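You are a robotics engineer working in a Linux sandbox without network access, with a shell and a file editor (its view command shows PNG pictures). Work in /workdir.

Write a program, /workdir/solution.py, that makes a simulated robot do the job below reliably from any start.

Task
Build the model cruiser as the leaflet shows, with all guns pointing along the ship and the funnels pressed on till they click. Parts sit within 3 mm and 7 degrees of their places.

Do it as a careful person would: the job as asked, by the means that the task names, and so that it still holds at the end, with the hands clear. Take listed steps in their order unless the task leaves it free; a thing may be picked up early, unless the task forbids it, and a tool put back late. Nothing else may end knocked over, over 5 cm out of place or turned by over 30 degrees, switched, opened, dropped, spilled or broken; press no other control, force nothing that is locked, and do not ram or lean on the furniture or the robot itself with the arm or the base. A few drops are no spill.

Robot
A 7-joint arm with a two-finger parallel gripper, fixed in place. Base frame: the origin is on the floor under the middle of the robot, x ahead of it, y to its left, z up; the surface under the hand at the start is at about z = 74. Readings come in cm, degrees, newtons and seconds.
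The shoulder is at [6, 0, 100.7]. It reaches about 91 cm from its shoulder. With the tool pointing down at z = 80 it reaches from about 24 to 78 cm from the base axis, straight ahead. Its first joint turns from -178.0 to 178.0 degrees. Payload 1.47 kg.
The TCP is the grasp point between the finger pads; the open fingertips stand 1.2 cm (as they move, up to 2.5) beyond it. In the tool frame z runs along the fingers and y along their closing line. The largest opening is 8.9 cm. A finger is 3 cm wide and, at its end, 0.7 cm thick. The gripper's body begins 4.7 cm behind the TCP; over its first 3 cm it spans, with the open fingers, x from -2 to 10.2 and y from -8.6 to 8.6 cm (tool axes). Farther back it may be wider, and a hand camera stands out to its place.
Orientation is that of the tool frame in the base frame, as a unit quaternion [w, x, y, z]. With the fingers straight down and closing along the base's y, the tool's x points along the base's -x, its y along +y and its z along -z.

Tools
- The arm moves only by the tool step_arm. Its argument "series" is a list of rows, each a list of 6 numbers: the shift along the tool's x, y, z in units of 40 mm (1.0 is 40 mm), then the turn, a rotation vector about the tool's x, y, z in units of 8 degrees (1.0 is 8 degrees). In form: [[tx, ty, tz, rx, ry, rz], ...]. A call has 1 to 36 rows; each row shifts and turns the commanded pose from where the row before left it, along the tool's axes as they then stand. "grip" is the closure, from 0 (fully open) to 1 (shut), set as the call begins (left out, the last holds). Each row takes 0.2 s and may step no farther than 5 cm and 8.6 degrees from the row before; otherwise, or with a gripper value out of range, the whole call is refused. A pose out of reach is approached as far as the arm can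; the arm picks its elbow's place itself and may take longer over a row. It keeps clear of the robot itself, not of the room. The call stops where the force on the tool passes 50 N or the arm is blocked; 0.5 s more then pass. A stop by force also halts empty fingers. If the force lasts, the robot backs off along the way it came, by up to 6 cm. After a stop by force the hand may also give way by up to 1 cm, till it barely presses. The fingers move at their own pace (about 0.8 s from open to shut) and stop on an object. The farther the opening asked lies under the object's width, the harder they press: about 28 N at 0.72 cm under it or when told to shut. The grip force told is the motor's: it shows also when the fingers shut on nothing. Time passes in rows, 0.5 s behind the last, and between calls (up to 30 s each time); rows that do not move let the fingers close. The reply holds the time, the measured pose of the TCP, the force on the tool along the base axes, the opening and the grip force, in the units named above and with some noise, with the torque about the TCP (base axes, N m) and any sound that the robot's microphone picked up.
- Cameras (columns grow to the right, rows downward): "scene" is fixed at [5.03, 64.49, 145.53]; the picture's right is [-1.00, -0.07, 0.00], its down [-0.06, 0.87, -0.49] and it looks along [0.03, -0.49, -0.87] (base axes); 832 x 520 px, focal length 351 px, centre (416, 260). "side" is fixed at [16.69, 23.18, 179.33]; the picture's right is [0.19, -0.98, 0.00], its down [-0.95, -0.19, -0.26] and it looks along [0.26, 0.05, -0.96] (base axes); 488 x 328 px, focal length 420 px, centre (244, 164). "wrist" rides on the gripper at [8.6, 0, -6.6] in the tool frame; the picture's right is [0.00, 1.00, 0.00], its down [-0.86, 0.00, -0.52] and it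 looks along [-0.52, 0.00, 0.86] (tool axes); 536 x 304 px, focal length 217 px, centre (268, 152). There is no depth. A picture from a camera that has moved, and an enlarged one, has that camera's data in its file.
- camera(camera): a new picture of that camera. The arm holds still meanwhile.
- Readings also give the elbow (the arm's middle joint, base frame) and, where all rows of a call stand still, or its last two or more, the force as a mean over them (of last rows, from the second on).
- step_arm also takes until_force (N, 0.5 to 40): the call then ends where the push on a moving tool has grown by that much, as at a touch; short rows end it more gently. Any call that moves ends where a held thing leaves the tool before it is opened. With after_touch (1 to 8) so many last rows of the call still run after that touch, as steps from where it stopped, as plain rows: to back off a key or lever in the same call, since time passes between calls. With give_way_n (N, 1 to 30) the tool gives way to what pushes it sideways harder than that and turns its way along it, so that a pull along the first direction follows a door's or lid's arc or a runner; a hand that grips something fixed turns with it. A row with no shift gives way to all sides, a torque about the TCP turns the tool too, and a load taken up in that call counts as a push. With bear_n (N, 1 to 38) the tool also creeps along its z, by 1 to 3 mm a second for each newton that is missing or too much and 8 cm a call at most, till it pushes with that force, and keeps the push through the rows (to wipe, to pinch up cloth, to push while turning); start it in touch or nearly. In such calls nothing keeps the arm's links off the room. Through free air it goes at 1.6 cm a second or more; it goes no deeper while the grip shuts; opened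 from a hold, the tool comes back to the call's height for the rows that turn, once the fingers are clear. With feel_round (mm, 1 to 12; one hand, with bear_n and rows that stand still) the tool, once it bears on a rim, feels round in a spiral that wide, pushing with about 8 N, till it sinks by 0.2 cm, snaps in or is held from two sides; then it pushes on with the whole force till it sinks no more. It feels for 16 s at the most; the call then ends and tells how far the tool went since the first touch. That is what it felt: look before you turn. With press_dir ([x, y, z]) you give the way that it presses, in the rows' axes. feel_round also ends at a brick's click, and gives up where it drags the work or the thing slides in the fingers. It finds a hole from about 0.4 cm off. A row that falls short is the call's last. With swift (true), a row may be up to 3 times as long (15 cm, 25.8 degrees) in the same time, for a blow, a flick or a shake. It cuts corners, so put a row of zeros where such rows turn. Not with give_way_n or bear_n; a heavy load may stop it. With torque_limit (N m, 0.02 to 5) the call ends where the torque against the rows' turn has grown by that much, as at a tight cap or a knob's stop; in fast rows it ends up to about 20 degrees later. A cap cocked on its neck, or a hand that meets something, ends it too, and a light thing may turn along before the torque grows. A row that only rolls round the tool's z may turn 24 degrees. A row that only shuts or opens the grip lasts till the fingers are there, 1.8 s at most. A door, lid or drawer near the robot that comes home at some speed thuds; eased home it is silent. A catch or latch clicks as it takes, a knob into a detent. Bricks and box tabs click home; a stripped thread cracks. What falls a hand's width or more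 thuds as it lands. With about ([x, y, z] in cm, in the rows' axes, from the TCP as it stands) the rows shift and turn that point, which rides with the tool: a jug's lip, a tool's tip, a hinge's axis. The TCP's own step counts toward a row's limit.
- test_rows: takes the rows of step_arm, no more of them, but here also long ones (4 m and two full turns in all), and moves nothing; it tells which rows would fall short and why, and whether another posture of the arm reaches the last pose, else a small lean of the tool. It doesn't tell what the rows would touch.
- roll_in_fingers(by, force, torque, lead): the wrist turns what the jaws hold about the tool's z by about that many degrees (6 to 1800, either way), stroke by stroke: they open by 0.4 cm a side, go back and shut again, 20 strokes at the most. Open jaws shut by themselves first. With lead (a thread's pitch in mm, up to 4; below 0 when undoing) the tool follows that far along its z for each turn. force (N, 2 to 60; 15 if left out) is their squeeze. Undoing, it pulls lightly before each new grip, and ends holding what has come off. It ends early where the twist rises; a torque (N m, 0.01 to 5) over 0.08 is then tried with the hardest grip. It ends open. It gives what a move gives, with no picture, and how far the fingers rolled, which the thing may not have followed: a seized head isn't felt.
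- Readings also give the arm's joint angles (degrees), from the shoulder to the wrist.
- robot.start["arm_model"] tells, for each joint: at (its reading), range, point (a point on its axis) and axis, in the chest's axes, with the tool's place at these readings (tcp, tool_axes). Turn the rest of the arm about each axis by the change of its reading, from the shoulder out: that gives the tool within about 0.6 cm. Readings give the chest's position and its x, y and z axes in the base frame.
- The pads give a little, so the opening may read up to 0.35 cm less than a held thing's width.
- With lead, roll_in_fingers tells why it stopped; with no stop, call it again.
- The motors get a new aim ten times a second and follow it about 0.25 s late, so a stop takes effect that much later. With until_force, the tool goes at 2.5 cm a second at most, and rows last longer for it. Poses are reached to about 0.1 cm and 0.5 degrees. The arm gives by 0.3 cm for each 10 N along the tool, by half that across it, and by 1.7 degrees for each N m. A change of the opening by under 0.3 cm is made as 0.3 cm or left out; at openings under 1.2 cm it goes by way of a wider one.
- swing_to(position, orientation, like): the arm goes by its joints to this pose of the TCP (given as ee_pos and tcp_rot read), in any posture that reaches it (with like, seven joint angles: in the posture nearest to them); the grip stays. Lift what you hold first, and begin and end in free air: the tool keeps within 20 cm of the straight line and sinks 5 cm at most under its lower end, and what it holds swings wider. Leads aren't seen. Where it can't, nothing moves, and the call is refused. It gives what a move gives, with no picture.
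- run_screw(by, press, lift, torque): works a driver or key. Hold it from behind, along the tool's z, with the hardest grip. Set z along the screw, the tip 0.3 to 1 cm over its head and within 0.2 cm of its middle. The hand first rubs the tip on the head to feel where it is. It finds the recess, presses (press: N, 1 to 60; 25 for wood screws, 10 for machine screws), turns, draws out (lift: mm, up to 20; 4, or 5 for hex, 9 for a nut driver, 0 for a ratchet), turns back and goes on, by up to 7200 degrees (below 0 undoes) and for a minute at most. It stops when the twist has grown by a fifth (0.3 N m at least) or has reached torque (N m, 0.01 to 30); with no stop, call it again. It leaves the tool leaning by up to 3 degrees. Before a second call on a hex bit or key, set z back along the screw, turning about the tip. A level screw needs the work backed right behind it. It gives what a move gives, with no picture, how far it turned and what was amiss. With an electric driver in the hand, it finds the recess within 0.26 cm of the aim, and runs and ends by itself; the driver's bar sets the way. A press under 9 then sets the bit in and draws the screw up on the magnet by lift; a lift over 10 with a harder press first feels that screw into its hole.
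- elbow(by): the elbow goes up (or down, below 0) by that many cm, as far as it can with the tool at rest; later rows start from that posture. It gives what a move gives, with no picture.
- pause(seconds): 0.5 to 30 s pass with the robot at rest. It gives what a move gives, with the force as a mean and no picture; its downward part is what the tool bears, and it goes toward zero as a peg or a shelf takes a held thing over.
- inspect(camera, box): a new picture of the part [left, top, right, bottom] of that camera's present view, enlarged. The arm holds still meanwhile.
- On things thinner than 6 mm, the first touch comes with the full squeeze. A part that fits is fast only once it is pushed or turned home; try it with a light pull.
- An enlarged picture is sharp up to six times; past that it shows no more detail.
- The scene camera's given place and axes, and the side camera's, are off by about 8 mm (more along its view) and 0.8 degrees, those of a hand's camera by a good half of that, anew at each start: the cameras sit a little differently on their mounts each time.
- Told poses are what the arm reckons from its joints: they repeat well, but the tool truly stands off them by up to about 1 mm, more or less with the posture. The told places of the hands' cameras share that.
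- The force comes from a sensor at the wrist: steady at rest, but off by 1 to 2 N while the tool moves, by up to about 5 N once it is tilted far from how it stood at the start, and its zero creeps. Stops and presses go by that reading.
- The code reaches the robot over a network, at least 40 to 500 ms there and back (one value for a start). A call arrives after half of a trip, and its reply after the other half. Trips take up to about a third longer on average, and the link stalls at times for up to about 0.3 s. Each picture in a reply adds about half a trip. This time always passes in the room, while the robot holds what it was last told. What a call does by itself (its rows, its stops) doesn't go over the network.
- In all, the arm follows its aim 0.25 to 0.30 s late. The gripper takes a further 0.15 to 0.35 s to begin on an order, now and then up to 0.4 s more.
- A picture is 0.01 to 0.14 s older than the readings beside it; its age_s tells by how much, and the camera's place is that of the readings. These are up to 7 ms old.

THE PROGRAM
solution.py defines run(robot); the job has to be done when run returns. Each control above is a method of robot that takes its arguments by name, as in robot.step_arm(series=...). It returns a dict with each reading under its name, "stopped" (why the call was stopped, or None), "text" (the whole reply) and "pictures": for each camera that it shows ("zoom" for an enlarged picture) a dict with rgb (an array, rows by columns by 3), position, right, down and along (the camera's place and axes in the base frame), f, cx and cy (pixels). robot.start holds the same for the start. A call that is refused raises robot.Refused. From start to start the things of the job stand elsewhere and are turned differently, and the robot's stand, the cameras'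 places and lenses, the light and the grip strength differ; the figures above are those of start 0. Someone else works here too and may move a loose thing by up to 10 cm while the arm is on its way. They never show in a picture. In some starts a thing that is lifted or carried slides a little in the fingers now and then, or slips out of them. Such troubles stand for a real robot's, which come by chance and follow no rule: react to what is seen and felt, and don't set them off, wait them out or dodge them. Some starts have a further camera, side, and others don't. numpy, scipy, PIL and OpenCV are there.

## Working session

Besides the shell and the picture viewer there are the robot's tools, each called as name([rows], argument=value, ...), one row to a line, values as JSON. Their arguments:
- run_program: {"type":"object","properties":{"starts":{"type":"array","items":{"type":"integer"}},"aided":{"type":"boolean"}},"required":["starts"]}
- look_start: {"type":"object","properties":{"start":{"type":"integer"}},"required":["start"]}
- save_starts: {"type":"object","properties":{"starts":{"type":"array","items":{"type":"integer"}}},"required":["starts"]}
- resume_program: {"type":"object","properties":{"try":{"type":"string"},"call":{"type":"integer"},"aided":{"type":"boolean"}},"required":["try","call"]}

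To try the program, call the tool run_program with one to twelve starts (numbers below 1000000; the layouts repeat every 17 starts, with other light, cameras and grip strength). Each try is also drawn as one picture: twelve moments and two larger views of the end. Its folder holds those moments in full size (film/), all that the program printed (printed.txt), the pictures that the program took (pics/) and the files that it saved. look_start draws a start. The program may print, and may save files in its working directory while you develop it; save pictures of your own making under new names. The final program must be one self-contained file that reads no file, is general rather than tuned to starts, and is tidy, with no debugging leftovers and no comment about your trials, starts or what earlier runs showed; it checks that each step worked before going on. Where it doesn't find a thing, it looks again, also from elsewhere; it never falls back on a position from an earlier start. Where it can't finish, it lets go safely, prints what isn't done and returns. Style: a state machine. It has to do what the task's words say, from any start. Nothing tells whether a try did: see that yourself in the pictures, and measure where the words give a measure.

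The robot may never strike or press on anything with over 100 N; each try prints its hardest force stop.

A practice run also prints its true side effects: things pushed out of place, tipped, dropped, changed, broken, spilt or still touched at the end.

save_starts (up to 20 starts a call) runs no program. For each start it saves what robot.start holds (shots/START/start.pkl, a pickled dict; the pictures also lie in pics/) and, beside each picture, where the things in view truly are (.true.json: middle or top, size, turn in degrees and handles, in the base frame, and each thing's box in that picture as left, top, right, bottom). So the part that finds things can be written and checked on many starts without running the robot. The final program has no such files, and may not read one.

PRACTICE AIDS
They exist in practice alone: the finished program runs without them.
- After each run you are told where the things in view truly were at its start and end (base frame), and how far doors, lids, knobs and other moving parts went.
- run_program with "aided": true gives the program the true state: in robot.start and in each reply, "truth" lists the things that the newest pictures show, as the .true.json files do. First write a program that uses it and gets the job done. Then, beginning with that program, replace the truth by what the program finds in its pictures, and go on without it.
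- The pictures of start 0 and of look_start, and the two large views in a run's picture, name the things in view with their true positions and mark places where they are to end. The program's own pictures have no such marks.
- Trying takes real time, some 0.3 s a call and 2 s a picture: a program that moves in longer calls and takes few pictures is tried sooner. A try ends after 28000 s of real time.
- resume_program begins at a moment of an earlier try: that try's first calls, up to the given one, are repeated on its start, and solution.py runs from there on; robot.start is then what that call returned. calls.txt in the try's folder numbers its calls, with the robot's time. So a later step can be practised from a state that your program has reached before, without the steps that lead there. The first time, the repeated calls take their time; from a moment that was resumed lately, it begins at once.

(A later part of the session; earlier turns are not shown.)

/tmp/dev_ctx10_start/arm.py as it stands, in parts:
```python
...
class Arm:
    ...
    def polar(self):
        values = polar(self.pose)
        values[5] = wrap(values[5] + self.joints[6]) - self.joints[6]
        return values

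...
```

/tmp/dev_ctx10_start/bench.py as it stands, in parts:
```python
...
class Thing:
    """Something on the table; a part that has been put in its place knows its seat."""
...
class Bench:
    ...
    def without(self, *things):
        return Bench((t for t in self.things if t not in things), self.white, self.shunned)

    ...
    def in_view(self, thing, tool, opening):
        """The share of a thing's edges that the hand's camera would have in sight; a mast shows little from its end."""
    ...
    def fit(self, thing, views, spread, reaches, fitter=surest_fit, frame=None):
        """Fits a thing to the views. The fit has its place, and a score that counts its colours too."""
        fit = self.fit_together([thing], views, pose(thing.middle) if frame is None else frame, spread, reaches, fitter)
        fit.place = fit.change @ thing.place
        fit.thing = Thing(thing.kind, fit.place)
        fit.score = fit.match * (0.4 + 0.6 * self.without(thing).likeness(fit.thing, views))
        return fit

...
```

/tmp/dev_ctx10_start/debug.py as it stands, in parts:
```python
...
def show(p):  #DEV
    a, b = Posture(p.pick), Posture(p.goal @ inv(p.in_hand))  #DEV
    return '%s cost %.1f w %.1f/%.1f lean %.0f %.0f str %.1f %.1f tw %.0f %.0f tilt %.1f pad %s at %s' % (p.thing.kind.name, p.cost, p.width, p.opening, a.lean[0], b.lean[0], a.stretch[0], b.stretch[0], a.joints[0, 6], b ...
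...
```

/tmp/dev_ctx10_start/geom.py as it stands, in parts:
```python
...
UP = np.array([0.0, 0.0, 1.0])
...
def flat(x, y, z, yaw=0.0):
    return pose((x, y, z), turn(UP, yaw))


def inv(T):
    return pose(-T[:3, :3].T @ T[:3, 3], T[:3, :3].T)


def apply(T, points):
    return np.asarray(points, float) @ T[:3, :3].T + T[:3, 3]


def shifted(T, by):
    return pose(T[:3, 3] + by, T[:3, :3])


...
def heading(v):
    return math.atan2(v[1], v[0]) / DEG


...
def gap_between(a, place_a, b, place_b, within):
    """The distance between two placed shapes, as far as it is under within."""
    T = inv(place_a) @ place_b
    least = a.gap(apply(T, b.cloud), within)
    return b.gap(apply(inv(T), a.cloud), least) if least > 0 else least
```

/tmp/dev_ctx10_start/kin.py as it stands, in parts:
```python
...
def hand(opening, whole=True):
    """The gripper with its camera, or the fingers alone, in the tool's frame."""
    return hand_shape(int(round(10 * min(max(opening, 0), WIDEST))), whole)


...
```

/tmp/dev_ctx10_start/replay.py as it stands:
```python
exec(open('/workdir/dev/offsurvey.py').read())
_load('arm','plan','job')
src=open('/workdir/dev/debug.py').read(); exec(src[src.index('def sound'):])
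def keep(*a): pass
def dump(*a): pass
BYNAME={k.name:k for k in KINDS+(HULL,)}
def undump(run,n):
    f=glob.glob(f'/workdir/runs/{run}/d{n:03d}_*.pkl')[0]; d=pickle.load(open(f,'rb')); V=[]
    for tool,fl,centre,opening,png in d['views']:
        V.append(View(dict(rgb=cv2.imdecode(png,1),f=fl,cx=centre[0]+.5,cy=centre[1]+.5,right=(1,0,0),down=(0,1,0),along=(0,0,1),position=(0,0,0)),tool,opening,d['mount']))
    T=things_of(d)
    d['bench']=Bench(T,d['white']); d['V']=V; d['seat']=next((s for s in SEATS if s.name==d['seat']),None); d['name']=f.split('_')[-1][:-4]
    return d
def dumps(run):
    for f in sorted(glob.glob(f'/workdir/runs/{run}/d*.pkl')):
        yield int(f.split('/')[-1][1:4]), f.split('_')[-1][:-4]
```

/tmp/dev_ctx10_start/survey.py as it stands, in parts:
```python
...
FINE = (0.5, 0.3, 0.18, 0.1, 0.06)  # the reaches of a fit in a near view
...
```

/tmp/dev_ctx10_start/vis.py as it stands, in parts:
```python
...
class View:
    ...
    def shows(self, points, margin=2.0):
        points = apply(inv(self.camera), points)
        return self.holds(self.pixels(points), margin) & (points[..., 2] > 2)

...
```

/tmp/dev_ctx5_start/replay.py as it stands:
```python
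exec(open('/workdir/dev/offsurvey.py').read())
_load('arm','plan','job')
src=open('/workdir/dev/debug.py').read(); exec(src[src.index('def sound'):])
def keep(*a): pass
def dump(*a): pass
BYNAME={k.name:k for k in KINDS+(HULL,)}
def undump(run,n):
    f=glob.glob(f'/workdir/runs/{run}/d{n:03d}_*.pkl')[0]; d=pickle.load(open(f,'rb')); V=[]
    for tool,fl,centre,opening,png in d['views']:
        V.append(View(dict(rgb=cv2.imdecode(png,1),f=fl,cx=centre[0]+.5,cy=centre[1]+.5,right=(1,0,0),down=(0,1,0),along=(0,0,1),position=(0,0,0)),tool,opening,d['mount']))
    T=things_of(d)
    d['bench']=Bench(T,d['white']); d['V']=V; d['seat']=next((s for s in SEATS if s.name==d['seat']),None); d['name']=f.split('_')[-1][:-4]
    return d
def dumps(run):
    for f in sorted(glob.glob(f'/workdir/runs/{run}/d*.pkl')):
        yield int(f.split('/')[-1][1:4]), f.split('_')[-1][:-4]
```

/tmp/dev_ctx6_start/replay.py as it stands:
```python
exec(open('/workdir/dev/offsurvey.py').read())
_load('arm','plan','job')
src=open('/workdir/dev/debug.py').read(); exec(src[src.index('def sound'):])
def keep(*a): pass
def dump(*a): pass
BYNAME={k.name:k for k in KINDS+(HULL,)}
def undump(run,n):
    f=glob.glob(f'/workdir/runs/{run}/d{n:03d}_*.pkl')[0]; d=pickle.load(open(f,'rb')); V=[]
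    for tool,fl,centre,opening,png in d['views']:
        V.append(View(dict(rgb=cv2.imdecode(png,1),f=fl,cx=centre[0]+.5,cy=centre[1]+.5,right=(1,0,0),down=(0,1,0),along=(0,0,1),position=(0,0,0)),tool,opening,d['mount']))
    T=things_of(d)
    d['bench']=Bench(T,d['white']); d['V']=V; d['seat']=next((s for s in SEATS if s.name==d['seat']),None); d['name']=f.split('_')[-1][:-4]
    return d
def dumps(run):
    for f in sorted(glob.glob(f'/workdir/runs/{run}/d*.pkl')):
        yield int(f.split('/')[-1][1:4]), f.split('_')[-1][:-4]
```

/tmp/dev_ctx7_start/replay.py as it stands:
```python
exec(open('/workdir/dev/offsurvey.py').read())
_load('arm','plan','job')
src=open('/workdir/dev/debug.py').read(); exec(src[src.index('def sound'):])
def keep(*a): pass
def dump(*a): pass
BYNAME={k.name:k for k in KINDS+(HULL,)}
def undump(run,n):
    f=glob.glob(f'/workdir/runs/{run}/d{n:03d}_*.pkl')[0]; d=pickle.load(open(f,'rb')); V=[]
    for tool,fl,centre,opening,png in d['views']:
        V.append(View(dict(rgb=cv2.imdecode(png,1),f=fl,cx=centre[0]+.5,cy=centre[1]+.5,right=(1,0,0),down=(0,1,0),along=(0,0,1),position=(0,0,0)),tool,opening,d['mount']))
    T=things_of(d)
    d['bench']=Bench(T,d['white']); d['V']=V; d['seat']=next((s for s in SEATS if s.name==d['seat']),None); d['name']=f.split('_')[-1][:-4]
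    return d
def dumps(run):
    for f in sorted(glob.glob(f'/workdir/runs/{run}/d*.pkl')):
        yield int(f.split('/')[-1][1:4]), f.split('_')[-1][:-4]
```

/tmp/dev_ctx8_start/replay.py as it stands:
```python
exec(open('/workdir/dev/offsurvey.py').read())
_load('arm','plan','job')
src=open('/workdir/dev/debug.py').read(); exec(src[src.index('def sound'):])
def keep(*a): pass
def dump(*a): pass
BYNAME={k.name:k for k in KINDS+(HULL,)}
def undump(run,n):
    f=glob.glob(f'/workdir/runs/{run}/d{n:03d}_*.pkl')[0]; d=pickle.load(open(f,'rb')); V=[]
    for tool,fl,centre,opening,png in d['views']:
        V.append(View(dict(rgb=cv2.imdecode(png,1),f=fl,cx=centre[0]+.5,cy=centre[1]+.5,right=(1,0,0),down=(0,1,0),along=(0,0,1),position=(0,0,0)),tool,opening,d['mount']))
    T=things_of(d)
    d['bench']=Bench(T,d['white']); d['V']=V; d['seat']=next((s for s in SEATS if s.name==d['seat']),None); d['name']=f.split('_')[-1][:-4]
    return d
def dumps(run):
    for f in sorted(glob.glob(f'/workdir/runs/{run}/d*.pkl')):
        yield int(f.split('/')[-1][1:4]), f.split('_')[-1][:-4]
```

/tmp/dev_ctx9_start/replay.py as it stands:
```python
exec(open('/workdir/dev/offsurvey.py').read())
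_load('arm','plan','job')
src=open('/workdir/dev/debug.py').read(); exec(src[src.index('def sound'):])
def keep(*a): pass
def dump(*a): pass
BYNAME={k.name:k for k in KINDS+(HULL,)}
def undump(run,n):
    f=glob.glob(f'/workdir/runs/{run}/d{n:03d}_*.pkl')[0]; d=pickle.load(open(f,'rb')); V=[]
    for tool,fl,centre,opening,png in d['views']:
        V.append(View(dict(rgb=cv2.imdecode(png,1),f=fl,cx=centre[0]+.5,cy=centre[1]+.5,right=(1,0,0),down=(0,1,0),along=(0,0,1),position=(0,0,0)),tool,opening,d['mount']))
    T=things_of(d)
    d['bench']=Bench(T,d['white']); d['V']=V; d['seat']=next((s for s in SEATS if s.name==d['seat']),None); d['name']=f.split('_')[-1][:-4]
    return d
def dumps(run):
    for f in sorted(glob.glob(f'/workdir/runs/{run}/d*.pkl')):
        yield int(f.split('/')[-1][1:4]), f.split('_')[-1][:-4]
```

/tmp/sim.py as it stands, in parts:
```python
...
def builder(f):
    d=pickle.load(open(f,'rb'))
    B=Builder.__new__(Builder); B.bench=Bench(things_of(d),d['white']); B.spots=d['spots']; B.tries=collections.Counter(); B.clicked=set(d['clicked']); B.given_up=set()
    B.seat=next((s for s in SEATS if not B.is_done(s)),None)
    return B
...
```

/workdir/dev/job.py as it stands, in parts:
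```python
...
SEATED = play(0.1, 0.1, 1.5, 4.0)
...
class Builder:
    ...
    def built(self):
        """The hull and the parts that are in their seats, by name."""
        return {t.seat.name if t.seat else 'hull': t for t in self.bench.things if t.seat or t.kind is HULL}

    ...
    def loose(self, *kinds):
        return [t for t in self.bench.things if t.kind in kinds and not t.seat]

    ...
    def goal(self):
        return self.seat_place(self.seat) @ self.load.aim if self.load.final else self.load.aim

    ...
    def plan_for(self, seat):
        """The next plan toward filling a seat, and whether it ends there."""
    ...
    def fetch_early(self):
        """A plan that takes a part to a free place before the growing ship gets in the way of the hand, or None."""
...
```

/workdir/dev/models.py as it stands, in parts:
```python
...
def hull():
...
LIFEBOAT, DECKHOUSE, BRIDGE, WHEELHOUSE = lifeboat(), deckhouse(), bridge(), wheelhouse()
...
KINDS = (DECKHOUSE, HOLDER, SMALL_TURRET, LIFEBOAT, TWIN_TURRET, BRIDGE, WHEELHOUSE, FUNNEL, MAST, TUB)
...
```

```bash
cd /workdir; ls runs/036_start81 | grep -v "^[cdk][0-9]"; dev/st 036; grep -n "CHECK.*small turret, starboard" runs/036_start81/log.txt | cut -c1-200
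```

```text
calls.txt
film
film.png
log.txt
pics
printed.txt
solution.py
== 036_start77 cpu  119.9 The cruiser is built.
   landings 1
== 036_start81 cpu  263.9 The cruiser is built.
MISSED [ 0.04 0.04 -0.09]
search c175 d17
GONE lifeboat [41.57 64.56 74.74]
IN SEAT? starboard lifeboat 0.297 0.464 [-0.18 -0.13 0.04 0.51 -0.41 -3.46 -0. ]
PLAN lifeboat cost 3.5 [45.44 60.97 74.75] False seen 0.831 0.871
search c193 d18
IN SEAT? starboard lifeboat 0.0 0.0 [0. 0. 0. 0. 0. 0. 0.]
PLAN lookout tub cost 0.6 [65. 41.07 74.63] True seen 0.843 0.931 OK* check BAD OK* check BAD check BAD check BAD
WRONG fore small turret, starboard
NO PLAN fore small turret, starboard 1
search c545 d64
IN SEAT? fore small turret, starboard 0.692 0.754 [-0.1 -0.07 -0.01 -0.04 0.01 5.68 -0.
WRONG fore small turret, starboard
NO PLAN fore small turret, starboard 1
search c584 d71
IN SEAT? fore small turret, starboard 0.677 0.739 [-0.11 -0.09 0.03 0.16 -0.14 5.49 -0.
WRONG fore small turret, starboard
NO PLAN fore small turret, starboard 1
search c623 d78
IN SEAT? fore small turret, starboard 0.602 0.654 [-0.02 0. 0.02 0.05 -0.17 -0.34 -0.
   landings 1
== 036_start82 cpu  128.5 The cruiser is built.
PLAN bridge cost 3.9 [39.37 73.74 75.03] False seen 0.865 0.886
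PLAN lookout tub cost 1.8 [53.77 58.72 74.63] False seen 0.847 0.955
   landings 3
== 036_start83 cpu  128.2 The cruiser is built.
SLID twin turret [-0.05 0.04 0.07 1.18 -0.2 4.32]
PLAN funnel cost 8.4 [52.75 2.39 75.24] False seen 0.785 0.916
   landings 1
== 036_start84 cpu  135.9 The cruiser is built.
PLAN lifeboat cost 8.4 [47.2 66.56 74.76] False seen 0.919 0.934
search c50 d1
GONE small turret [15.27 49.31 74.8 ]
PLAN twin turret cost 7.7 [76.03 34.17 74.92] False seen 0.892 0.901
== 036_start87 cpu  156.7 The cruiser is built.
PLAN small turret cost 10.9 [43.66 73.55 74.8 ] False seen 0.778 0.902
PLAN small turret cost 3.1 [35.73 38.28 74.81] True seen 0.71 0.803 check BAD check BAD check BAD
WRONG aft small turret, starboard
search c168 d16
IN SEAT? aft small turret, starboard 0.489 0.555 [-0. 0.04 0.01 0.08 -0.37 2.47 0. 
PLAN twin turret cost 8.4 [79.99 22.76 74.91] False seen 0.781 0.87
== 036_start88 cpu  198.0 The cruiser is built.
search c37 d1
PLAN funnel cost 3.3 [55.75 57.18 75.09] False seen 0.602 0.847
MISSED [ 0.03 -0.02 0.04]
search c317 d31
GONE bridge [14.7 52.24 75.01]
IN SEAT? bridge 0.0 0.0 [0. 0. 0. 0. 0. 0. 0.]
PLAN funnel cost 8.0 [54.19 29.53 75.24] False seen 0.794 0.857
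== 036_start90 cpu  136.9 The cruiser is built.
PLAN funnel cost 5.1 [52.22 60.38 75.21] False seen 0.81 0.925
search c52 d1
search c240 d24
IN SEAT? aft twin turret 0.0 0.0 [0. 0. 0. 0. 0. 0. 0.]
PLAN twin turret cost 10.4 [35.16 71.23 74.92] False seen 0.759 0.888
PLAN funnel cost 8.2 [25.84 42.7 75.24] False seen 0.869 0.905
   landings 1
== 036_start92 cpu  165.7 The cruiser is built.
PLAN funnel cost 5.3 [53.31 61.73 75.16] False seen 0.815 0.925
search c56 d1
MISSED [ 0.02 -0. 0.03]
search c188 d17
GONE lifeboat [35.07 41.24 74.75]
IN SEAT? port lifeboat 0.0 0.0 [0. 0. 0. 0. 0. 0. 0.]
PLAN funnel cost 8.0 [29. 46.87 75.25] False seen 0.878 0.9
   landings 6
== 036_start93 cpu  114.7 The cruiser is built.
== 036_start95 cpu  116.6 The cruiser is built.
PLAN lookout tub cost 3.3 [53.28 60.74 74.65] False seen 0.568 0.93
search c473 d52
IN SEAT? aft lookout tub 0.0 0.0 [0. 0. 0. 0. 0. 0. 0.]
== 036_start96 cpu  131.2 The cruiser is built.
PLAN twin turret cost 5.3 [37.34 74.92 74.94] False seen 0.815 0.827
search c50 d1
search c156 d14
IN SEAT? port lifeboat 0.0 0.0 [0. 0. 0. 0. 0. 0. 0.]
PLAN funnel cost 8.0 [27.19 53.07 75.32] False seen 0.715 0.81
PLAN funnel cost 8.3 [50.19 26.41 75.2 ] False seen 0.869 0.902
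207:  31.4 STATE CHECK fore small turret, starboard 88
212:  32.0 CHECK fore small turret, starboard True 0.81 [ 0.03  0.02  0.06  0.43  0.2  -0.19  0.  ] [0.06 0.51]
308:  39.5 STATE CHECK aft small turret, starboard 137
313:  40.3 CHECK aft small turret, starboard True 0.822 [ 0.01  0.02  0.03  0.27 -0.01  0.09  0.  ] [0.04 0.28]
1116: 125.6 CHECK fore small turret, starboard False 0.744 [-0.1  -0.1  -0.03 -1.62 -0.01  5.74  0.  ] [0.04 5.98]
1174: 135.2 CHECK aft small turret, starboard True 0.783 [-0.    0.01  0.01 -0.02  0.07 -0.28  0.  ] [0.02 0.29]
1193: 138.1 CHECK fore small turret, starboard False 0.763 [-0.07 -0.11 -0.02  0.25 -0.17  5.63  0.  ] [0.04 5.63]
1202: 139.4 CHECK fore small turret, starboard False 0.737 [-0.12 -0.08  0.05  0.84 -0.1   5.91  0.  ] [0.06 5.97]
1209: 140.5 CHECK fore small turret, starboard False 0.756 [-0.12 -0.08  0.    0.31  0.55  6.92  0.01] [0.04 6.95]
1263: 170.5 CHECK fore small turret, starboard False 0.733 [-0.1  -0.09 -0.01 -0.05 -0.84  6.05  0.  ] [0.03 6.1 ]
1301: 176.1 CHECK aft small turret, starboard True 0.77 [-0.    0.01  0.01 -0.06  0.01 -0.04  0.  ] [0.02 0.07]
1320: 179.0 CHECK fore small turret, starboard False 0.784 [-0.07 -0.11 -0.01  0.06 -0.17  5.49  0.  ] [0.04 5.49]
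1329: 180.5 CHECK fore small turret, starboard False 0.781 [-0.09 -0.09  0.    0.42 -0.64  5.96  0.  ] [0.03 6.  ]
1336: 181.8 CHECK fore small turret, starboard False 0.728 [-0.11 -0.08 -0.01  0.33  0.32  6.45  0.  ] [0.03 6.46]
1390: 211.8 CHECK fore small turret, starboard False 0.776 [-0.11 -0.09 -0.04 -1.9   0.51  5.91  0.  ] [0.05 6.24]
1428: 218.3 CHECK aft small turret, starboard True 0.767 [-0.01  0.02  0.01  0.03  0.06  0.07  0.  ] [0.02 0.1 ]
1447: 221.3 CHECK fore small turret, starboard False 0.764 [-0.07 -0.12 -0.01  0.49  0.37  6.04  0.  ] [0.04 6.07]
1456: 222.4 CHECK fore small turret, starboard False 0.743 [-0.11 -0.09  0.03  0.71 -0.14  5.93  0.  ] [0.04 5.97]
1463: 223.9 CHECK fore small turret, starboard False 0.745 [-0.11 -0.08 -0.    0.33  0.44  6.75  0.  ] [0.04 6.78]
1517: 256.1 CHECK fore small turret, starboard True 0.7 [-0.03 -0.   -0.01 -0.15 -0.03  0.25 -0.  ] [0.03 0.29]
1555: 262.4 CHECK aft small turret, starboard True 0.774 [-0.    0.01  0.01  0.01  0.06 -0.08  0.  ] [0.02 0.1 ]
```

```bash
cd /workdir; cat > /tmp/when.py <<'E'
exec(open('/workdir/dev/replay.py').read())
import sys
def log(*a): pass
run,name=sys.argv[1:3]
for n,kind in dumps(run):
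    if n>int(sys.argv[3]): break
    d=undump(run,n); b=d['bench']
    t=[t for t in b.things if t.seat and t.seat.name==name]
    if not t: continue
    t=t[0]; V=[v for v in d['V'] if v.shows(apply(t.place,t.shape.corners)).all() and b.in_view(t,v.tool,v.opening)>.5]
    if not V: continue
    fs=[b.without(t).fit(Thing(t.kind,t.place@flat(0,0,0,y)),V,SEATED,FINE[1:]) for y in (-8,0,8)]
    f=max(fs,key=lambda f:f.match)
    print(n,kind,d['seat'] and d['seat'].name,'%.2f'%f.match,'yaw %.1f'%heading((inv(t.place)@f.place)[:,0]),flush=True)
E
python3 /tmp/when.py 036_start81 "fore small turret, starboard" 60; grep -n "PLAN" runs/036_start81/log.txt | cut -c1-200
```

```text
7 check fore small turret, starboard 0.81 yaw -0.3
17 search starboard lifeboat 0.86 yaw -0.5
19 align starboard lifeboat 0.67 yaw 6.4
20 align starboard lifeboat 0.81 yaw 6.6
21 check starboard lifeboat 0.85 yaw 5.7
28 align deckhouse 0.85 yaw 6.5
29 align deckhouse 0.84 yaw 6.1
30 check deckhouse 0.86 yaw 6.1
31 align bridge 0.55 yaw 6.9
32 align bridge 0.51 yaw 6.6
33 check bridge 0.77 yaw 6.1
34 align wheelhouse 0.80 yaw 6.4
35 align wheelhouse 0.82 yaw 6.1
36 check wheelhouse 0.78 yaw 7.1
37 align fore funnel 0.78 yaw 5.9
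38 align fore funnel 0.78 yaw 5.6
39 check fore funnel 0.77 yaw 8.3
40 align middle funnel 0.69 yaw 7.3
41 align middle funnel 0.74 yaw 7.6
42 check middle funnel 0.76 yaw 7.4
43 align aft funnel 0.78 yaw 1.4
44 align aft funnel 0.82 yaw 6.5
45 check aft funnel 0.82 yaw 5.6
46 align fore mast 0.82 yaw 6.3
47 align fore mast 0.86 yaw 6.2
48 check fore mast 0.84 yaw 6.4
49 align aft mast 0.81 yaw 6.6
50 align aft mast 0.84 yaw 6.6
51 check aft mast 0.86 yaw 6.2
52 align fore lookout tub 0.77 yaw 7.2
53 align fore lookout tub 0.77 yaw 8.1
54 check fore lookout tub 0.77 yaw 7.4
57 check aft lookout tub 0.73 yaw 6.8
58 inspect None 0.73 yaw 6.5
59 inspect None 0.83 yaw -0.7
101:  25.6 PLAN small turret cost 0.2 w 1.9/3.6 lean 0 0 str 51.9 53.3 tw 32 105 tilt 0.0 pad [0.  0.  2.8] at [19.89 56.98 74.79] True
163:  29.2 PLAN small turret cost 0.2 w 1.9/3.6 lean 0 0 str 61.7 59.6 tw 11 -77 tilt 0.0 pad [0.  0.  2.8] at [70.54 27.89 74.8 ] True
215:  32.1 PLAN small turret cost 0.3 w 1.9/3.6 lean 0 0 str 40.9 51.3 tw 70 90 tilt 0.0 pad [0.  0.  2.8] at [ 7.41 48.88 74.81] True
267:  35.8 PLAN small turret cost 0.6 w 1.9/3.6 lean 0 0 str 36.1 57.8 tw -36 90 tilt 0.0 pad [0.  0.  2.8] at [31.21 36.68 74.79] True
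316:  40.6 PLAN lifeboat cost 0.9 w 1.6/3.3 lean 0 0 str 33.3 51.6 tw 17 -83 tilt 0.0 pad [0.  0.  2.8] at [33.05 30.61 74.71] True
366:  50.5 PLAN lifeboat cost 4.8 w 5.3/7.0 lean 8 8 str 64.0 56.0 tw -22 7 tilt 0.0 pad [-1.3  0.   2.6] at [41.58 64.53 74.72] True
397:  57.6 PLAN lifeboat cost 3.5 w 5.0/6.7 lean 8 8 str 62.2 45.4 tw -5 119 tilt 0.0 pad [-0.7  0.   2.7] at [45.44 60.97 74.75] False
435:  58.7 PLAN lifeboat cost 0.4 w 1.6/3.3 lean 0 0 str 45.0 58.3 tw 121 97 tilt 0.0 pad [0.  0.  2.8] at [ 5.94 52.55 74.75] True
484:  61.9 PLAN twin turret cost 0.2 w 3.0/4.7 lean 0 0 str 45.1 59.5 tw -79 -68 tilt 0.0 pad [0.  0.  2.8] at [52.98 24.72 74.85] True
533:  66.0 PLAN twin turret cost 0.4 w 3.0/4.7 lean 0 0 str 38.7 55.4 tw 33 81 tilt 0.0 pad [0.  0.  2.8] at [14.69 46.84 74.94] True
583:  71.8 PLAN deckhouse cost 7.0 w 5.9/7.6 lean 0 0 str 45.0 55.4 tw 17 8 tilt 0.0 pad [-0.   1.3  4.3] at [34.7  43.47 75.4 ] True
632:  76.3 PLAN bridge cost 4.6 w 5.2/6.9 lean 30 30 str 64.1 55.0 tw 66 -104 tilt 0.0 pad [-1.1  0.   2.9] at [29.85 76.21 75.03] True
681:  80.7 PLAN wheelhouse cost 2.6 w 2.1/3.0 lean 8 8 str 64.0 54.5 tw 28 17 tilt 0.0 pad [-0.9  0.   2.9] at [25.01 71.55 74.85] True
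734:  84.9 PLAN funnel cost 5.9 w 2.4/4.1 lean 37 53 str 40.7 56.0 tw 41 -124 tilt 0.0 pad [-1.7 -0.   3.8] at [20.73 42.81 75.24] True
788:  88.9 PLAN funnel cost 6.1 w 2.4/4.1 lean 30 60 str 40.7 57.5 tw -32 -128 tilt 0.0 pad [-2.1 -0.   3.5] at [44.09 13.27 75.2 ] True
840:  93.3 PLAN funnel cost 6.1 w 2.4/4.1 lean 30 60 str 50.3 58.8 tw 5 -128 tilt 0.0 pad [-1.7  0.   3.3] at [43.34 23.6  75.2 ] True
892:  99.0 PLAN mast cost 0.1 w 0.7/2.4 lean 0 0 str 48.5 58.9 tw 101 64 tilt 0.0 pad [ 0.  -0.   8.7] at [59.21 16.6  80.53] True
944: 104.9 PLAN mast cost 0.1 w 0.7/2.4 lean 0 0 str 52.8 55.9 tw 104 40 tilt 0.0 pad [ 0.  -0.   8.7] at [62.21 20.38 80.53] True
994: 111.8 PLAN lookout tub cost 0.1 w 2.1/3.8 lean 0 0 str 56.3 59.5 tw -12 19 tilt 0.0 pad [ 0.  -0.   2.8] at [18.85 62.61 74.62] True
1050: 118.1 PLAN lookout tub cost 0.6 w 2.1/3.8 lean 8 7 str 61.4 56.3 tw -28 91 tilt 0.0 pad [-0.3 -0.   3. ] at [65.   41.07 74.63] True
1213: 165.5 NO PLAN fore small turret, starboard 1
1340: 206.7 NO PLAN fore small turret, starboard 1
1467: 250.8 NO PLAN fore small turret, starboard 1
```

```bash
cd /workdir; sed -n 395,425p runs/036_start81/log.txt | cut -c1-170; ls runs/036_start81/c01*; cat > /tmp/t81.py <<'E'
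__name__='x'
exec(open('/tmp/sim.py').read())
B=builder('/workdir/runs/036_start81/c0178.pkl' if os.path.exists('/workdir/runs/036_start81/c0178.pkl') else sorted(glob.glob('/workdir/runs/036_start81/c01[78]*'))[0])
for o in B.loose(*KINDS): o.may_wait=o.kind is not LIFEBOAT
plan=B.fetch_early() or B.plan_for(B.seat)[0]
print(show(plan), plan.rough)
H=inv(B.bench.hull.place)
print('tool in hull',(H@plan.pick).round(2))
for t in B.bench.things:
    for op in (plan.opening,plan.width):
        g=gap_between(hand(op),plan.pick,t.shape,t.place,3)
        if g<3: print(t.kind.name,t.seat and t.seat.name,op,round(g,2),apply(inv(plan.pick),t.middle).round(1))
E
python3 /tmp/t81.py
```

```text
  51.2 STATE CHOOSE starboard lifeboat 178
  57.6 FETCH lifeboat None None True
  57.6 PLAN lifeboat cost 3.5 w 5.0/6.7 lean 8 8 str 62.2 45.4 tw -5 119 tilt 0.0 pad [-0.7  0.   2.7] at [45.44 60.97 74.75] False
  57.6 STATE APPROACH starboard lifeboat 178
  57.6    . [38.61 61.52 98.75] w 6.64 0.0 F [ 0.2  0.6 -0.7] j [ 78.  32. -19.  78.   5.  52.  14.]  
  57.7    . [45.25 60.76 81.62] w 6.64 0.1 F [ 0.5  0.3 -0.5] j [ 64.  57. -12.  59.  13.  58. -11.]  
  57.7    . [45.23 60.76 81.63] w 6.64 0.2 F [ 0.4 -0.2 -0.7] j [ 64.  57. -12.  59.  13.  58. -11.]  
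  57.7    . [45.23 60.76 81.63] w 6.64 0.1 F [ 0.5 -0.1 -0.7] j [ 64.  57. -12.  59.  13.  58. -11.]  
  57.8 SEEN 0.831 0.871 [-0.01  0.02  0.   -0.12 -0.04  0.23 -0.  ]
  57.8    kept 23
  57.8 STATE GRASP starboard lifeboat 183
  57.8    . [45.48 60.91 79.37] w 6.64 0.0 F [ 0.3  0.2 -0.4] j [ 63.  59. -12.  58.  13.  56. -11.]  
  57.8    . [45.49 61.31 76.66] w 6.64 0.1 F [ 0.1  0.4 -0.4] j [ 63.  63. -12.  55.  13.  55. -10.]  
  57.8    . [45.51 61.32 76.71] w 1.44 28.1 F [ 0.7  0.5 -0.1] j [ 63.  63. -12.  55.  13.  55. -10.]  
  57.8 GRIP 1.44 4.978 28.1 [-0.01  0.08 -0.01]
  57.8 LIFT [array([0. , 0. , 3.5])]
  57.8    . [45.49 61.32 80.16] w 1.44 27.8 F [ 0.3  0.2 -0.8] j [ 63.  60. -12.  55.  12.  59. -10.]  
  57.8 STATE CARRY starboard lifeboat 187
  58.1    . [ 7.91 51.62 78.61] w 1.44 27.8 F [ 0.6  0.5 -0.6] j [116.  28. -27. 114.   8.  43. 105.]  
  58.1 STATE ALIGN starboard lifeboat 188
  58.1 STATE LOWER starboard lifeboat 188
  58.1    . [ 7.9  51.66 76.71] w 1.44 28.2 F [0.3 0.1 1.9] j [115.  31. -26. 115.   9.  41. 105.]  
  58.1 DOWN 0.003 [0.3 0.1 1.9] False 
  58.1 STATE RELEASE starboard lifeboat 189
  58.1    . [ 7.88 51.59 76.71] w 2.23 0.0 F [ 0.  -0.6  3. ] j [115.  31. -26. 115.  10.  41. 105.]  
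  58.1    . [ 7.26 51.83 81.53] w 2.23 0.1 F [ 0.3  0.2 -0.4] j [117.  25. -28. 114.   6.  47. 108.]  
  58.2    . [  7.19  51.87 105.98] w 2.23 0.0 F [ 0.  -0.1 -0.5] j [116.   9. -30.  92.   4.  80. 106.]  
  58.2    . [  7.19  51.84 105.96] w 2.23 0.1 F [ 0.3  0.1 -0.6] j [ 87.   8.   2.  92.  -0.  80. 110.]  
  58.2 STATE SEARCH starboard lifeboat 193
  58.2    . [ 4.39 48.91 98.81] w 2.23 0.1 F [ 0.3  0.4 -0.4] j [ 88.  -5.   9. 123. -20.  52.  65.]  
  58.2    . [ 4.38 48.91 98.86] w 2.23 0.0 F [ 0.3  0.1 -0.6] j [ 88.  -5.   9. 123. -20.  52.  65.]  
runs/036_start81/c0117.pkl
runs/036_start81/c0140.pkl
runs/036_start81/c0164.pkl
runs/036_start81/c0178.pkl
runs/036_start81/c0196.pkl
lifeboat cost 2.6 w 5.2/6.9 lean 8 8 str 62.5 45.3 tw -14 -119 tilt 0.0 pad [-0.9  0.   2.6] at [45.443 60.966 74.749] True
tool in hull [[-0.42  0.91 -0.06 -7.97]
 [ 0.9   0.42  0.12  9.9 ]
 [ 0.13  0.   -0.99 -4.27]
 [ 0.    0.    0.    1.  ]]
hull None 6.890737930581929 0.7 [-12.    3.   -3.2]
hull None 5.190737930581929 0.7 [-12.    3.   -3.2]
obstacle None 6.890737930581929 0.86 [16.8  7.6 -8.4]
obstacle None 5.190737930581929 0.86 [16.8  7.6 -8.4]
small turret fore small turret, starboard 6.890737930581929 1.28 [-4.8 -3.8 -5.7]
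small turret fore small turret, starboard 5.190737930581929 1.28 [-4.8 -3.8 -5.7]
lifeboat None 6.890737930581929 0.8 [-0.8  0.   1.9]
lifeboat None 5.190737930581929 0.0 [-0.8  0.   1.9]
```

```bash
cd /workdir; sed -n 178,190p runs/036_start81/calls.txt | cut -c1-300; cat > /tmp/t81.py <<'E'
__name__='x'
exec(open('/tmp/sim.py').read())
B0=builder('/workdir/runs/036_start81/c0164.pkl')
p0=B0.plan_for(B0.seat)[0]; print(show(p0))
B=builder('/workdir/runs/036_start81/c0178.pkl')
B.bench.shunned=((LIFEBOAT,inv(p0.in_hand)[:3,:3]),)
for o in B.loose(*KINDS): o.may_wait=o.kind is not LIFEBOAT
plan=B.fetch_early() or B.plan_for(B.seat)[0]
print(show(plan), plan.rough)
H=inv(B.bench.hull.place)
print('tool in hull',(H@plan.pick).round(2))
tur=B.built()['fore small turret, starboard']
print('pick gap',[gap_between(hand(op),plan.pick,tur.shape,tur.place,5) for op in (plan.opening,1.44)])
b=B.bench.without(plan.thing); start=shifted(plan.pick,3.5*UP); goal=shifted(plan.goal@inv(plan.in_hand),2*UP)
route=b.route(polar(start),polar(goal),1.44,(LIFEBOAT.shape,plan.in_hand))
mid=apply(plan.in_hand,(0,0,0))
for T in [start]+route[:12]:
    gs=[gap_between(hand(1.44),T,tur.shape,tur.place,9)]+[gap_between(LIFEBOAT.shape,T@plan.in_hand@flat(0,0,0,y),tur.shape,tur.place,9) for y in (0,-70,70,90)]
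    print(apply(H,T[:3,3]).round(1),np.round(gs,1))
E
python3 /tmp/t81.py
```

```text
178 403.5 s inspect
179 412.6 s step_arm
180 416.5 s step_arm
181 417.9 s step_arm
182 419.4 s pause
183 419.9 s inspect
184 421.9 s step_arm
185 425.2 s step_arm
186 427.9 s step_arm
187 429.9 s step_arm
188 436.3 s step_arm
189 442.0 s step_arm
190 444.1 s step_arm
lifeboat cost 4.8 w 5.3/7.0 lean 8 8 str 64.0 56.0 tw -22 7 tilt 0.0 pad [-1.3  0.   2.6] at [41.579 64.529 74.72 ]
lifeboat cost 3.5 w 5.0/6.7 lean 8 8 str 62.2 45.4 tw -5 119 tilt 0.0 pad [-0.7  0.   2.7] at [45.443 60.966 74.749] True
tool in hull [[-0.29  0.96 -0.04 -7.85]
 [ 0.95  0.29  0.12  9.74]
 [ 0.13  0.   -0.99 -4.26]
 [ 0.    0.    0.    1.  ]]
pick gap [np.float64(1.2824722515369733), np.float64(1.2824722515369733)]
[-7.8  9.7 -0.8] [2.2 3.7 3.9 2.5 3.3]
[-7.8  9.7  0.2] [3.  3.6 3.9 2.3 3.2]
[-7.8  9.7  0.7] [3.2 3.6 3.9 2.3 3.2]
[-7.8  9.7  1.7] [3.4 3.6 3.9 2.3 3.2]
[-8.8  8.9  4.2] [3.1 3.2 2.8 1.2 2.2]
[-10.2   7.6   6.7] [2.6 2.7 2.4 2.4 2.4]
[-12.4   5.4   8.2] [3.8 3.9 3.9 3.9 3.9]
[-14.5   3.2   8.2] [4.2 3.9 4.1 4.4 4.3]
[-16.4   0.9   8.2] [4.8 3.8 4.9 4.7 4.9]
[-18.2  -1.5   8.2] [5.1 6.2 6.6 6.4 6.6]
[-19.9  -3.9   8.2] [7.4 8.  8.3 8.  8.2]
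[-21.4  -6.3   8.2] [9 9 9 9 9]
[-22.7  -8.8   8.2] [9 9 9 9 9]
```

```bash
cd /workdir; grep -n -A14 "STATE CHECK aft small turret, starboard" runs/036_start87/log.txt | grep -v "   \. " | cut -c1-200 | head -30;  grep -n "CHECK aft small turret, starboard\|IN SEAT" runs/036_start87/log.txt | cut -c1-200; for s in 92 82 77 81 83 90; do echo == $s; grep "STATE LOWER\|DOWN\|ERROR\|HELD\|BASE" runs/036_start$s/log.txt | awk '/HELD/{h=$0} /BASE/{b=$0} /ERROR/{e=$0} /STATE LOWER/{s=$0} /DOWN/{ if ($3>0.25) print substr(s,20,30), "|", substr($0,8,50), "|", substr(h,8,100)}' | cut -c1-220; done; sed -n 60,228p dev/vis.py | grep -n "def surest_fit" -A14
```

```text
327:  48.9 STATE CHECK aft small turret, starboard 154
329-  48.9    dump 13
330-  49.3 SHIP 0.753 [ 0.02  0.02  0.05 -0.03  0.22  0.15 -0.  ]
331-  49.4 BASE 0.891 [-0.   -0.01 -0.04 -0.01 -0.04 -0.05  0.  ]
332-  49.6 CHECK aft small turret, starboard False 0.536 [-0.14  0.06 -0.3  -0.07  1.59  4.75  0.02] [0.34 5.  ]
333-  49.6    kept 17
338-  49.7    dump 14
339-  50.2 SHIP 0.79 [-0.03  0.04  0.   -0.06 -0.05  0.06 -0.  ]
340-  50.3 BASE 0.893 [ 0.01 -0.01 -0.01  0.02  0.02 -0.01  0.  ]
341-  50.6 CHECK aft small turret, starboard False 0.534 [-0.03  0.04 -0.2   9.01 -3.18  1.    0.02] [0.14 9.64]
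--
426:  66.9 STATE CHECK aft small turret, starboard 208
428-  66.9    dump 20
429-  67.3 SHIP 0.845 [ 0.03  0.02 -0.01 -0.16  0.5  -0.16 -0.  ]
430-  67.4 BASE 0.862 [-0.01 -0.   -0.02  0.02 -0.07  0.04  0.  ]
431-  67.5 CHECK aft small turret, starboard True 0.838 [ 0.04 -0.01  0.04  0.56 -0.51 -0.04  0.  ] [0.06 0.76]
432-  67.5    kept 23
433-  67.5 STATE CHOOSE aft small turret, starboard 211
434-  67.5 PLAN lifeboat cost 0.3 w 1.6/3.3 lean 0 0 str 53.3 57.8 tw 126 88 tilt 0.0 pad [0.  0.  2.8] at [61.37 25.27 74.78] True
435-  67.5 STATE APPROACH port lifeboat 211
440-  67.7 SEEN 0.826 0.873 [ 0.03 -0.   -0.02  0.04  0.1   0.24 -0.  ]
327:  48.9 STATE CHECK aft small turret, starboard 154
332:  49.6 CHECK aft small turret, starboard False 0.536 [-0.14  0.06 -0.3  -0.07  1.59  4.75  0.02] [0.34 5.  ]
341:  50.6 CHECK aft small turret, starboard False 0.534 [-0.03  0.04 -0.2   9.01 -3.18  1.    0.02] [0.14 9.64]
348:  51.5 CHECK aft small turret, starboard False 0.495 [ 0.12  0.14  0.1   0.51 -0.28 10.51 -0.  ] [ 0.1  10.52]
361:  52.1 IN SEAT? aft small turret, starboard 0.489 0.555 [-0.    0.04  0.01  0.08 -0.37  2.47  0.  ]
426:  66.9 STATE CHECK aft small turret, starboard 208
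431:  67.5 CHECK aft small turret, starboard True 0.838 [ 0.04 -0.01  0.04  0.56 -0.51 -0.04  0.  ] [0.06 0.76]
1259: 152.0 CHECK aft small turret, starboard True 0.793 [-0.01 -0.01 -0.01 -0.09 -0.2   1.09 -0.  ] [0.04 1.12]
== 92
fore small turret, port 77 | DOWN 0.469 [ 0.5 -0.7 -0.4] True  | HELD small turret 0.7 [ 0.03  0.04 -0.06 -0.09  0.37 -0.3  -0.01]
fore small turret, port 82 | DOWN 0.484 [ 0.1 -0.8  0.1] True  | HELD small turret 0.689 [ 0.02  0.   -0.02  0.07  0.07  0.03 -0.01]
fore small turret, port 88 | DOWN 0.676 [-0.3 -0.3  0.6] True  | HELD small turret 0.7 [ 0.01  0.   -0.02 -0.02  0.06  0.03 -0.01]
wheelhouse 353 | DOWN 0.319 [-0.2 -0.6  0.3] True  | HELD wheelhouse 0.859 [-0.04  0.11  0.02  0.31  0.04 -0.29  0.01]
aft funnel 459 | DOWN 0.635 [-0.3 -0.7  1.2] True  | HELD funnel 0.843 [0.01 0.03 0.13 0.03 2.83 0.58 0.  ]
aft funnel 464 | DOWN 0.603 [-0.5 -0.6  0.9] True  | HELD funnel 0.839 [ 0.02 -0.01 -0.    0.04  0.26  0.27  0.  ]
== 82
fore small turret, port 94 | DOWN 0.511 [ 0.  -0.8  0.5] True  | HELD small turret 0.734 [ 0.07 -0.01  0.06 -0.08  0.8  -0.19 -0.  ]
fore small turret, port 99 | DOWN 0.512 [-0.2 -0.9  0.1] True  | HELD small turret 0.751 [ 0.    0.   -0.   -0.05  0.15  0.01 -0.  ]
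fore small turret, port 107 | DOWN 0.692 [-0.2 -0.2  0.8] True  | HELD small turret 0.736 [ 0.01  0.   -0.01  0.05  0.15 -0.   -0.  ]
== 77
aft twin turret 225 | DOWN 0.503 [-0.3 -0.2 -0.3] True  | HELD twin turret 0.786 [ 0.03 -0.01 -0.06 -0.04  0.63 -0.02 -0.  ]
== 81
fore small turret, port 54 | DOWN 0.484 [ 0.1  0.1 -0.2] True  | HELD small turret 0.762 [ 0.02  0.01 -0.03 -0.29  0.31 -0.09 -0.  ]
== 83
aft funnel 379 | DOWN 0.46 [-1.1 -0.1 -0.4] True  | HELD funnel 0.825 [ 0.1  -0.03  0.04  0.12  0.95  0.77  0.01]
== 90
aft small turret, port 122 | DOWN 0.38 [0.4 0.1 0.1] True  | HELD small turret 0.778 [-0.03 -0.01 -0.02  0.1   0.12  0.43  0.  ]
107:def surest_fit(model, spread, reaches):
108-    """The better of two fits: one that looks far for its edges, and one that trusts where it starts."""
109-    far, near = Fit(model, spread, reaches), Fit(model, spread, reaches[len(reaches) // 2:] + reaches[-1:])
110-    return far if far.match > near.match else near
111-
112-
113-class Finder:
114-    """Looks for shapes in a view by the directions of their edges, on level planes over a region."""
115-
116-    LAYER = 0.4
117-
118-    def __init__(self, view, frame, low, high, scale, known=()):
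119-        self.view, self.frame, self.low, self.scale = view, frame, np.array(low, float), scale
120-        self.size = [fft.next_fast_len(int(n)) for n in (np.array(high) - low)[::-1] * scale]
121-        self.grid = self.low + np.moveaxis(np.indices(self.size)[::-1], 0, -1) / scale
```

```bash
cd /workdir; sed -n 295,440p runs/036_start87/log.txt | grep -v "cand\|kept\|dump" | cut -c1-180 | grep -v "   \. " ; sed -n 312,327p runs/036_start87/log.txt | cut -c1-170; dev/ks 036_start87 3 14-19
```

```text
  36.5 GRIP 2.05 2.054 24.0 [-0.06  0.05 -0.03]
  36.5 LIFT [array([0. , 0. , 3.5])]
  36.5 STATE CARRY aft small turret, starboard 142
  36.8 STATE ALIGN aft small turret, starboard 143
  42.5 HELD small turret 0.504 [-0.15 -0.03 -0.14  0.46 -0.47 -3.74 -0.01]
  42.8 SHIP 0.837 [ 0.04  0.02  0.01 -0.02  0.14 -0.06 -0.  ]
  42.9 BASE 0.854 [-0.   -0.01 -0.04 -0.05 -0.06  0.   -0.  ]
  42.9 ERROR 0.273 [ 0.27  0.06  2.88  0.18 -0.47  4.  ]
  42.9 STATE ALIGN aft small turret, starboard 147
  48.5 HELD small turret 0.518 [-0.19  0.04 -0.12  0.24 -0.52 -1.72 -0.01]
  48.8 SHIP 0.886 [ 0.04  0.04  0.03 -0.    0.33 -0.03 -0.  ]
  48.9 BASE 0.903 [ 0.   -0.01 -0.04 -0.05 -0.08 -0.05  0.  ]
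  48.9 ERROR 0.074 [-0.01  0.07 -0.01 -0.44  0.01 -2.06]
  48.9 LEFT [-0.02  0.06]
  48.9 STATE LOWER aft small turret, starboard 151
  48.9 DOWN 0.113 [ 0.  -0.7  1. ] True 
  48.9 STATE RELEASE aft small turret, starboard 152
  48.9 STATE CHECK aft small turret, starboard 154
  49.3 SHIP 0.753 [ 0.02  0.02  0.05 -0.03  0.22  0.15 -0.  ]
  49.4 BASE 0.891 [-0.   -0.01 -0.04 -0.01 -0.04 -0.05  0.  ]
  49.6 CHECK aft small turret, starboard False 0.536 [-0.14  0.06 -0.3  -0.07  1.59  4.75  0.02] [0.34 5.  ]
  50.2 SHIP 0.79 [-0.03  0.04  0.   -0.06 -0.05  0.06 -0.  ]
  50.3 BASE 0.893 [ 0.01 -0.01 -0.01  0.02  0.02 -0.01  0.  ]
  50.6 CHECK aft small turret, starboard False 0.534 [-0.03  0.04 -0.2   9.01 -3.18  1.    0.02] [0.14 9.64]
  51.1 SHIP 0.724 [ 0.02  0.03  0.05 -0.12  0.08  0.12 -0.  ]
  51.2 BASE 0.811 [ 0.   -0.01 -0.04 -0.02 -0.06 -0.01  0.  ]
  51.5 CHECK aft small turret, starboard False 0.495 [ 0.12  0.14  0.1   0.51 -0.28 10.51 -0.  ] [ 0.1  10.52]
  51.5 WRONG aft small turret, starboard
  51.5 STATE SEARCH aft small turret, starboard 168
  52.1 IN SEAT? aft small turret, starboard 0.489 0.555 [-0.    0.04  0.01  0.08 -0.37  2.47  0.  ]
  63.6    found
  63.6 SEARCHED []
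  63.6 STATE STUDY aft small turret, starboard 178
  64.8 STUDIED small turret 0.748 0.841 [64.17 43.92 81.75] [ 0.   -0.01  1.  ]
  64.8 STATE CHOOSE aft small turret, starboard 188
  65.0 PLAN small turret cost 3.2 w 2.1/3.8 lean 8 7 str 62.0 63.2 tw 27 58 tilt 0.0 pad [-0.3  0.   3. ] at [64.17 43.92 81.75] True
  65.0 STATE APPROACH aft small turret, starboard 188
  65.1 SEEN 0.778 0.868 [ 0.02  0.04  0.02 -0.17 -0.33 -0.13  0.  ]
  65.1 STATE GRASP aft small turret, starboard 193
  65.2 GRIP 2.08 2.054 26.7 [0.04 0.   0.06]
  65.2 LIFT [array([0. , 0. , 3.5])]
  65.2 STATE CARRY aft small turret, starboard 197
  65.2 STATE ALIGN aft small turret, starboard 198
  65.4 HELD small turret 0.817 [-0.02 -0.02  0.02  0.04 -0.89 -1.05  0.  ]
  65.7 SHIP 0.843 [ 0.06  0.01  0.02 -0.11  0.15 -0.02 -0.  ]
  65.9 BASE 0.865 [-0.   -0.01 -0.04 -0.05 -0.07  0.01  0.  ]
  65.9 ERROR 0.079 [ 0.07  0.05  2.71  0.54 -0.9   1.22]
  65.9 STATE ALIGN aft small turret, starboard 202
  66.5 HELD small turret 0.777 [ 0.   -0.03 -0.    0.15 -0.64 -0.96  0.  ]
  66.7 SHIP 0.892 [ 0.03  0.01  0.03 -0.05  0.24  0.01 -0.  ]
  66.9 BASE 0.912 [-0.   -0.01 -0.03 -0.07 -0.04 -0.04 -0.  ]
  66.9 ERROR 0.068 [-0.07  0.01  0.07 -0.19  0.07  0.  ]
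  66.9 LEFT [-0.04  0.06]
  66.9 STATE LOWER aft small turret, starboard 205
  66.9 DOWN -0.011 [-0.5  0.4  0.8] True 
  66.9 STATE RELEASE aft small turret, starboard 206
  66.9 STATE CHECK aft small turret, starboard 208
  67.3 SHIP 0.845 [ 0.03  0.02 -0.01 -0.16  0.5  -0.16 -0.  ]
  67.4 BASE 0.862 [-0.01 -0.   -0.02  0.02 -0.07  0.04  0.  ]
  67.5 CHECK aft small turret, starboard True 0.838 [ 0.04 -0.01  0.04  0.56 -0.51 -0.04  0.  ] [0.06 0.76]
  67.5 STATE CHOOSE aft small turret, starboard 211
  67.5 PLAN lifeboat cost 0.3 w 1.6/3.3 lean 0 0 str 53.3 57.8 tw 126 88 tilt 0.0 pad [0.  0.  2.8] at [61.37 25.27 74.78] True
  67.5 STATE APPROACH port lifeboat 211
  67.7 SEEN 0.826 0.873 [ 0.03 -0.   -0.02  0.04  0.1   0.24 -0.  ]
  42.9    . [63.33 44.13 84.91] w 1.91 16.3 F [ 0.4 -0.3  0.1] j [ 59.  69. -53.  45.  43.  76.  46.]  
  42.9    dump 12
  48.5 HELD small turret 0.518 [-0.19  0.04 -0.12  0.24 -0.52 -1.72 -0.01]
  48.8 SHIP 0.886 [ 0.04  0.04  0.03 -0.    0.33 -0.03 -0.  ]
  48.9 BASE 0.903 [ 0.   -0.01 -0.04 -0.05 -0.08 -0.05  0.  ]
  48.9    kept 16
  48.9 ERROR 0.074 [-0.01  0.07 -0.01 -0.44  0.01 -2.06]
  48.9    . [63.42 44.16 84.93] w 1.91 16.2 F [ 0.1 -0.3 -0.5] j [ 58.  69. -53.  43.  43.  77.  44.]  
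  48.9 LEFT [-0.02  0.06]
  48.9 STATE LOWER aft small turret, starboard 151
  48.9    . [63.41 44.13 83.93] w 1.91 15.6 F [ 0.  -0.7  1. ] j [ 59.  70. -52.  44.  43.  76.  44.] stopped in row 15: the force on the tool changed by as much as was a
  48.9 DOWN 0.113 [ 0.  -0.7  1. ] True 
  48.9 STATE RELEASE aft small turret, starboard 152
  48.9    . [63.41 44.13 83.93] w 2.84 0.1 F [ 0.  -0.4  0.3] j [ 59.  70. -52.  44.  43.  76.  44.]  
  48.9    . [62.77 44.4  88.82] w 2.84 0.0 F [ 0.  -0.3 -0.2] j [ 58.  67. -52.  40.  41.  81.  45.]  
  48.9 STATE CHECK aft small turret, starboard 154
```

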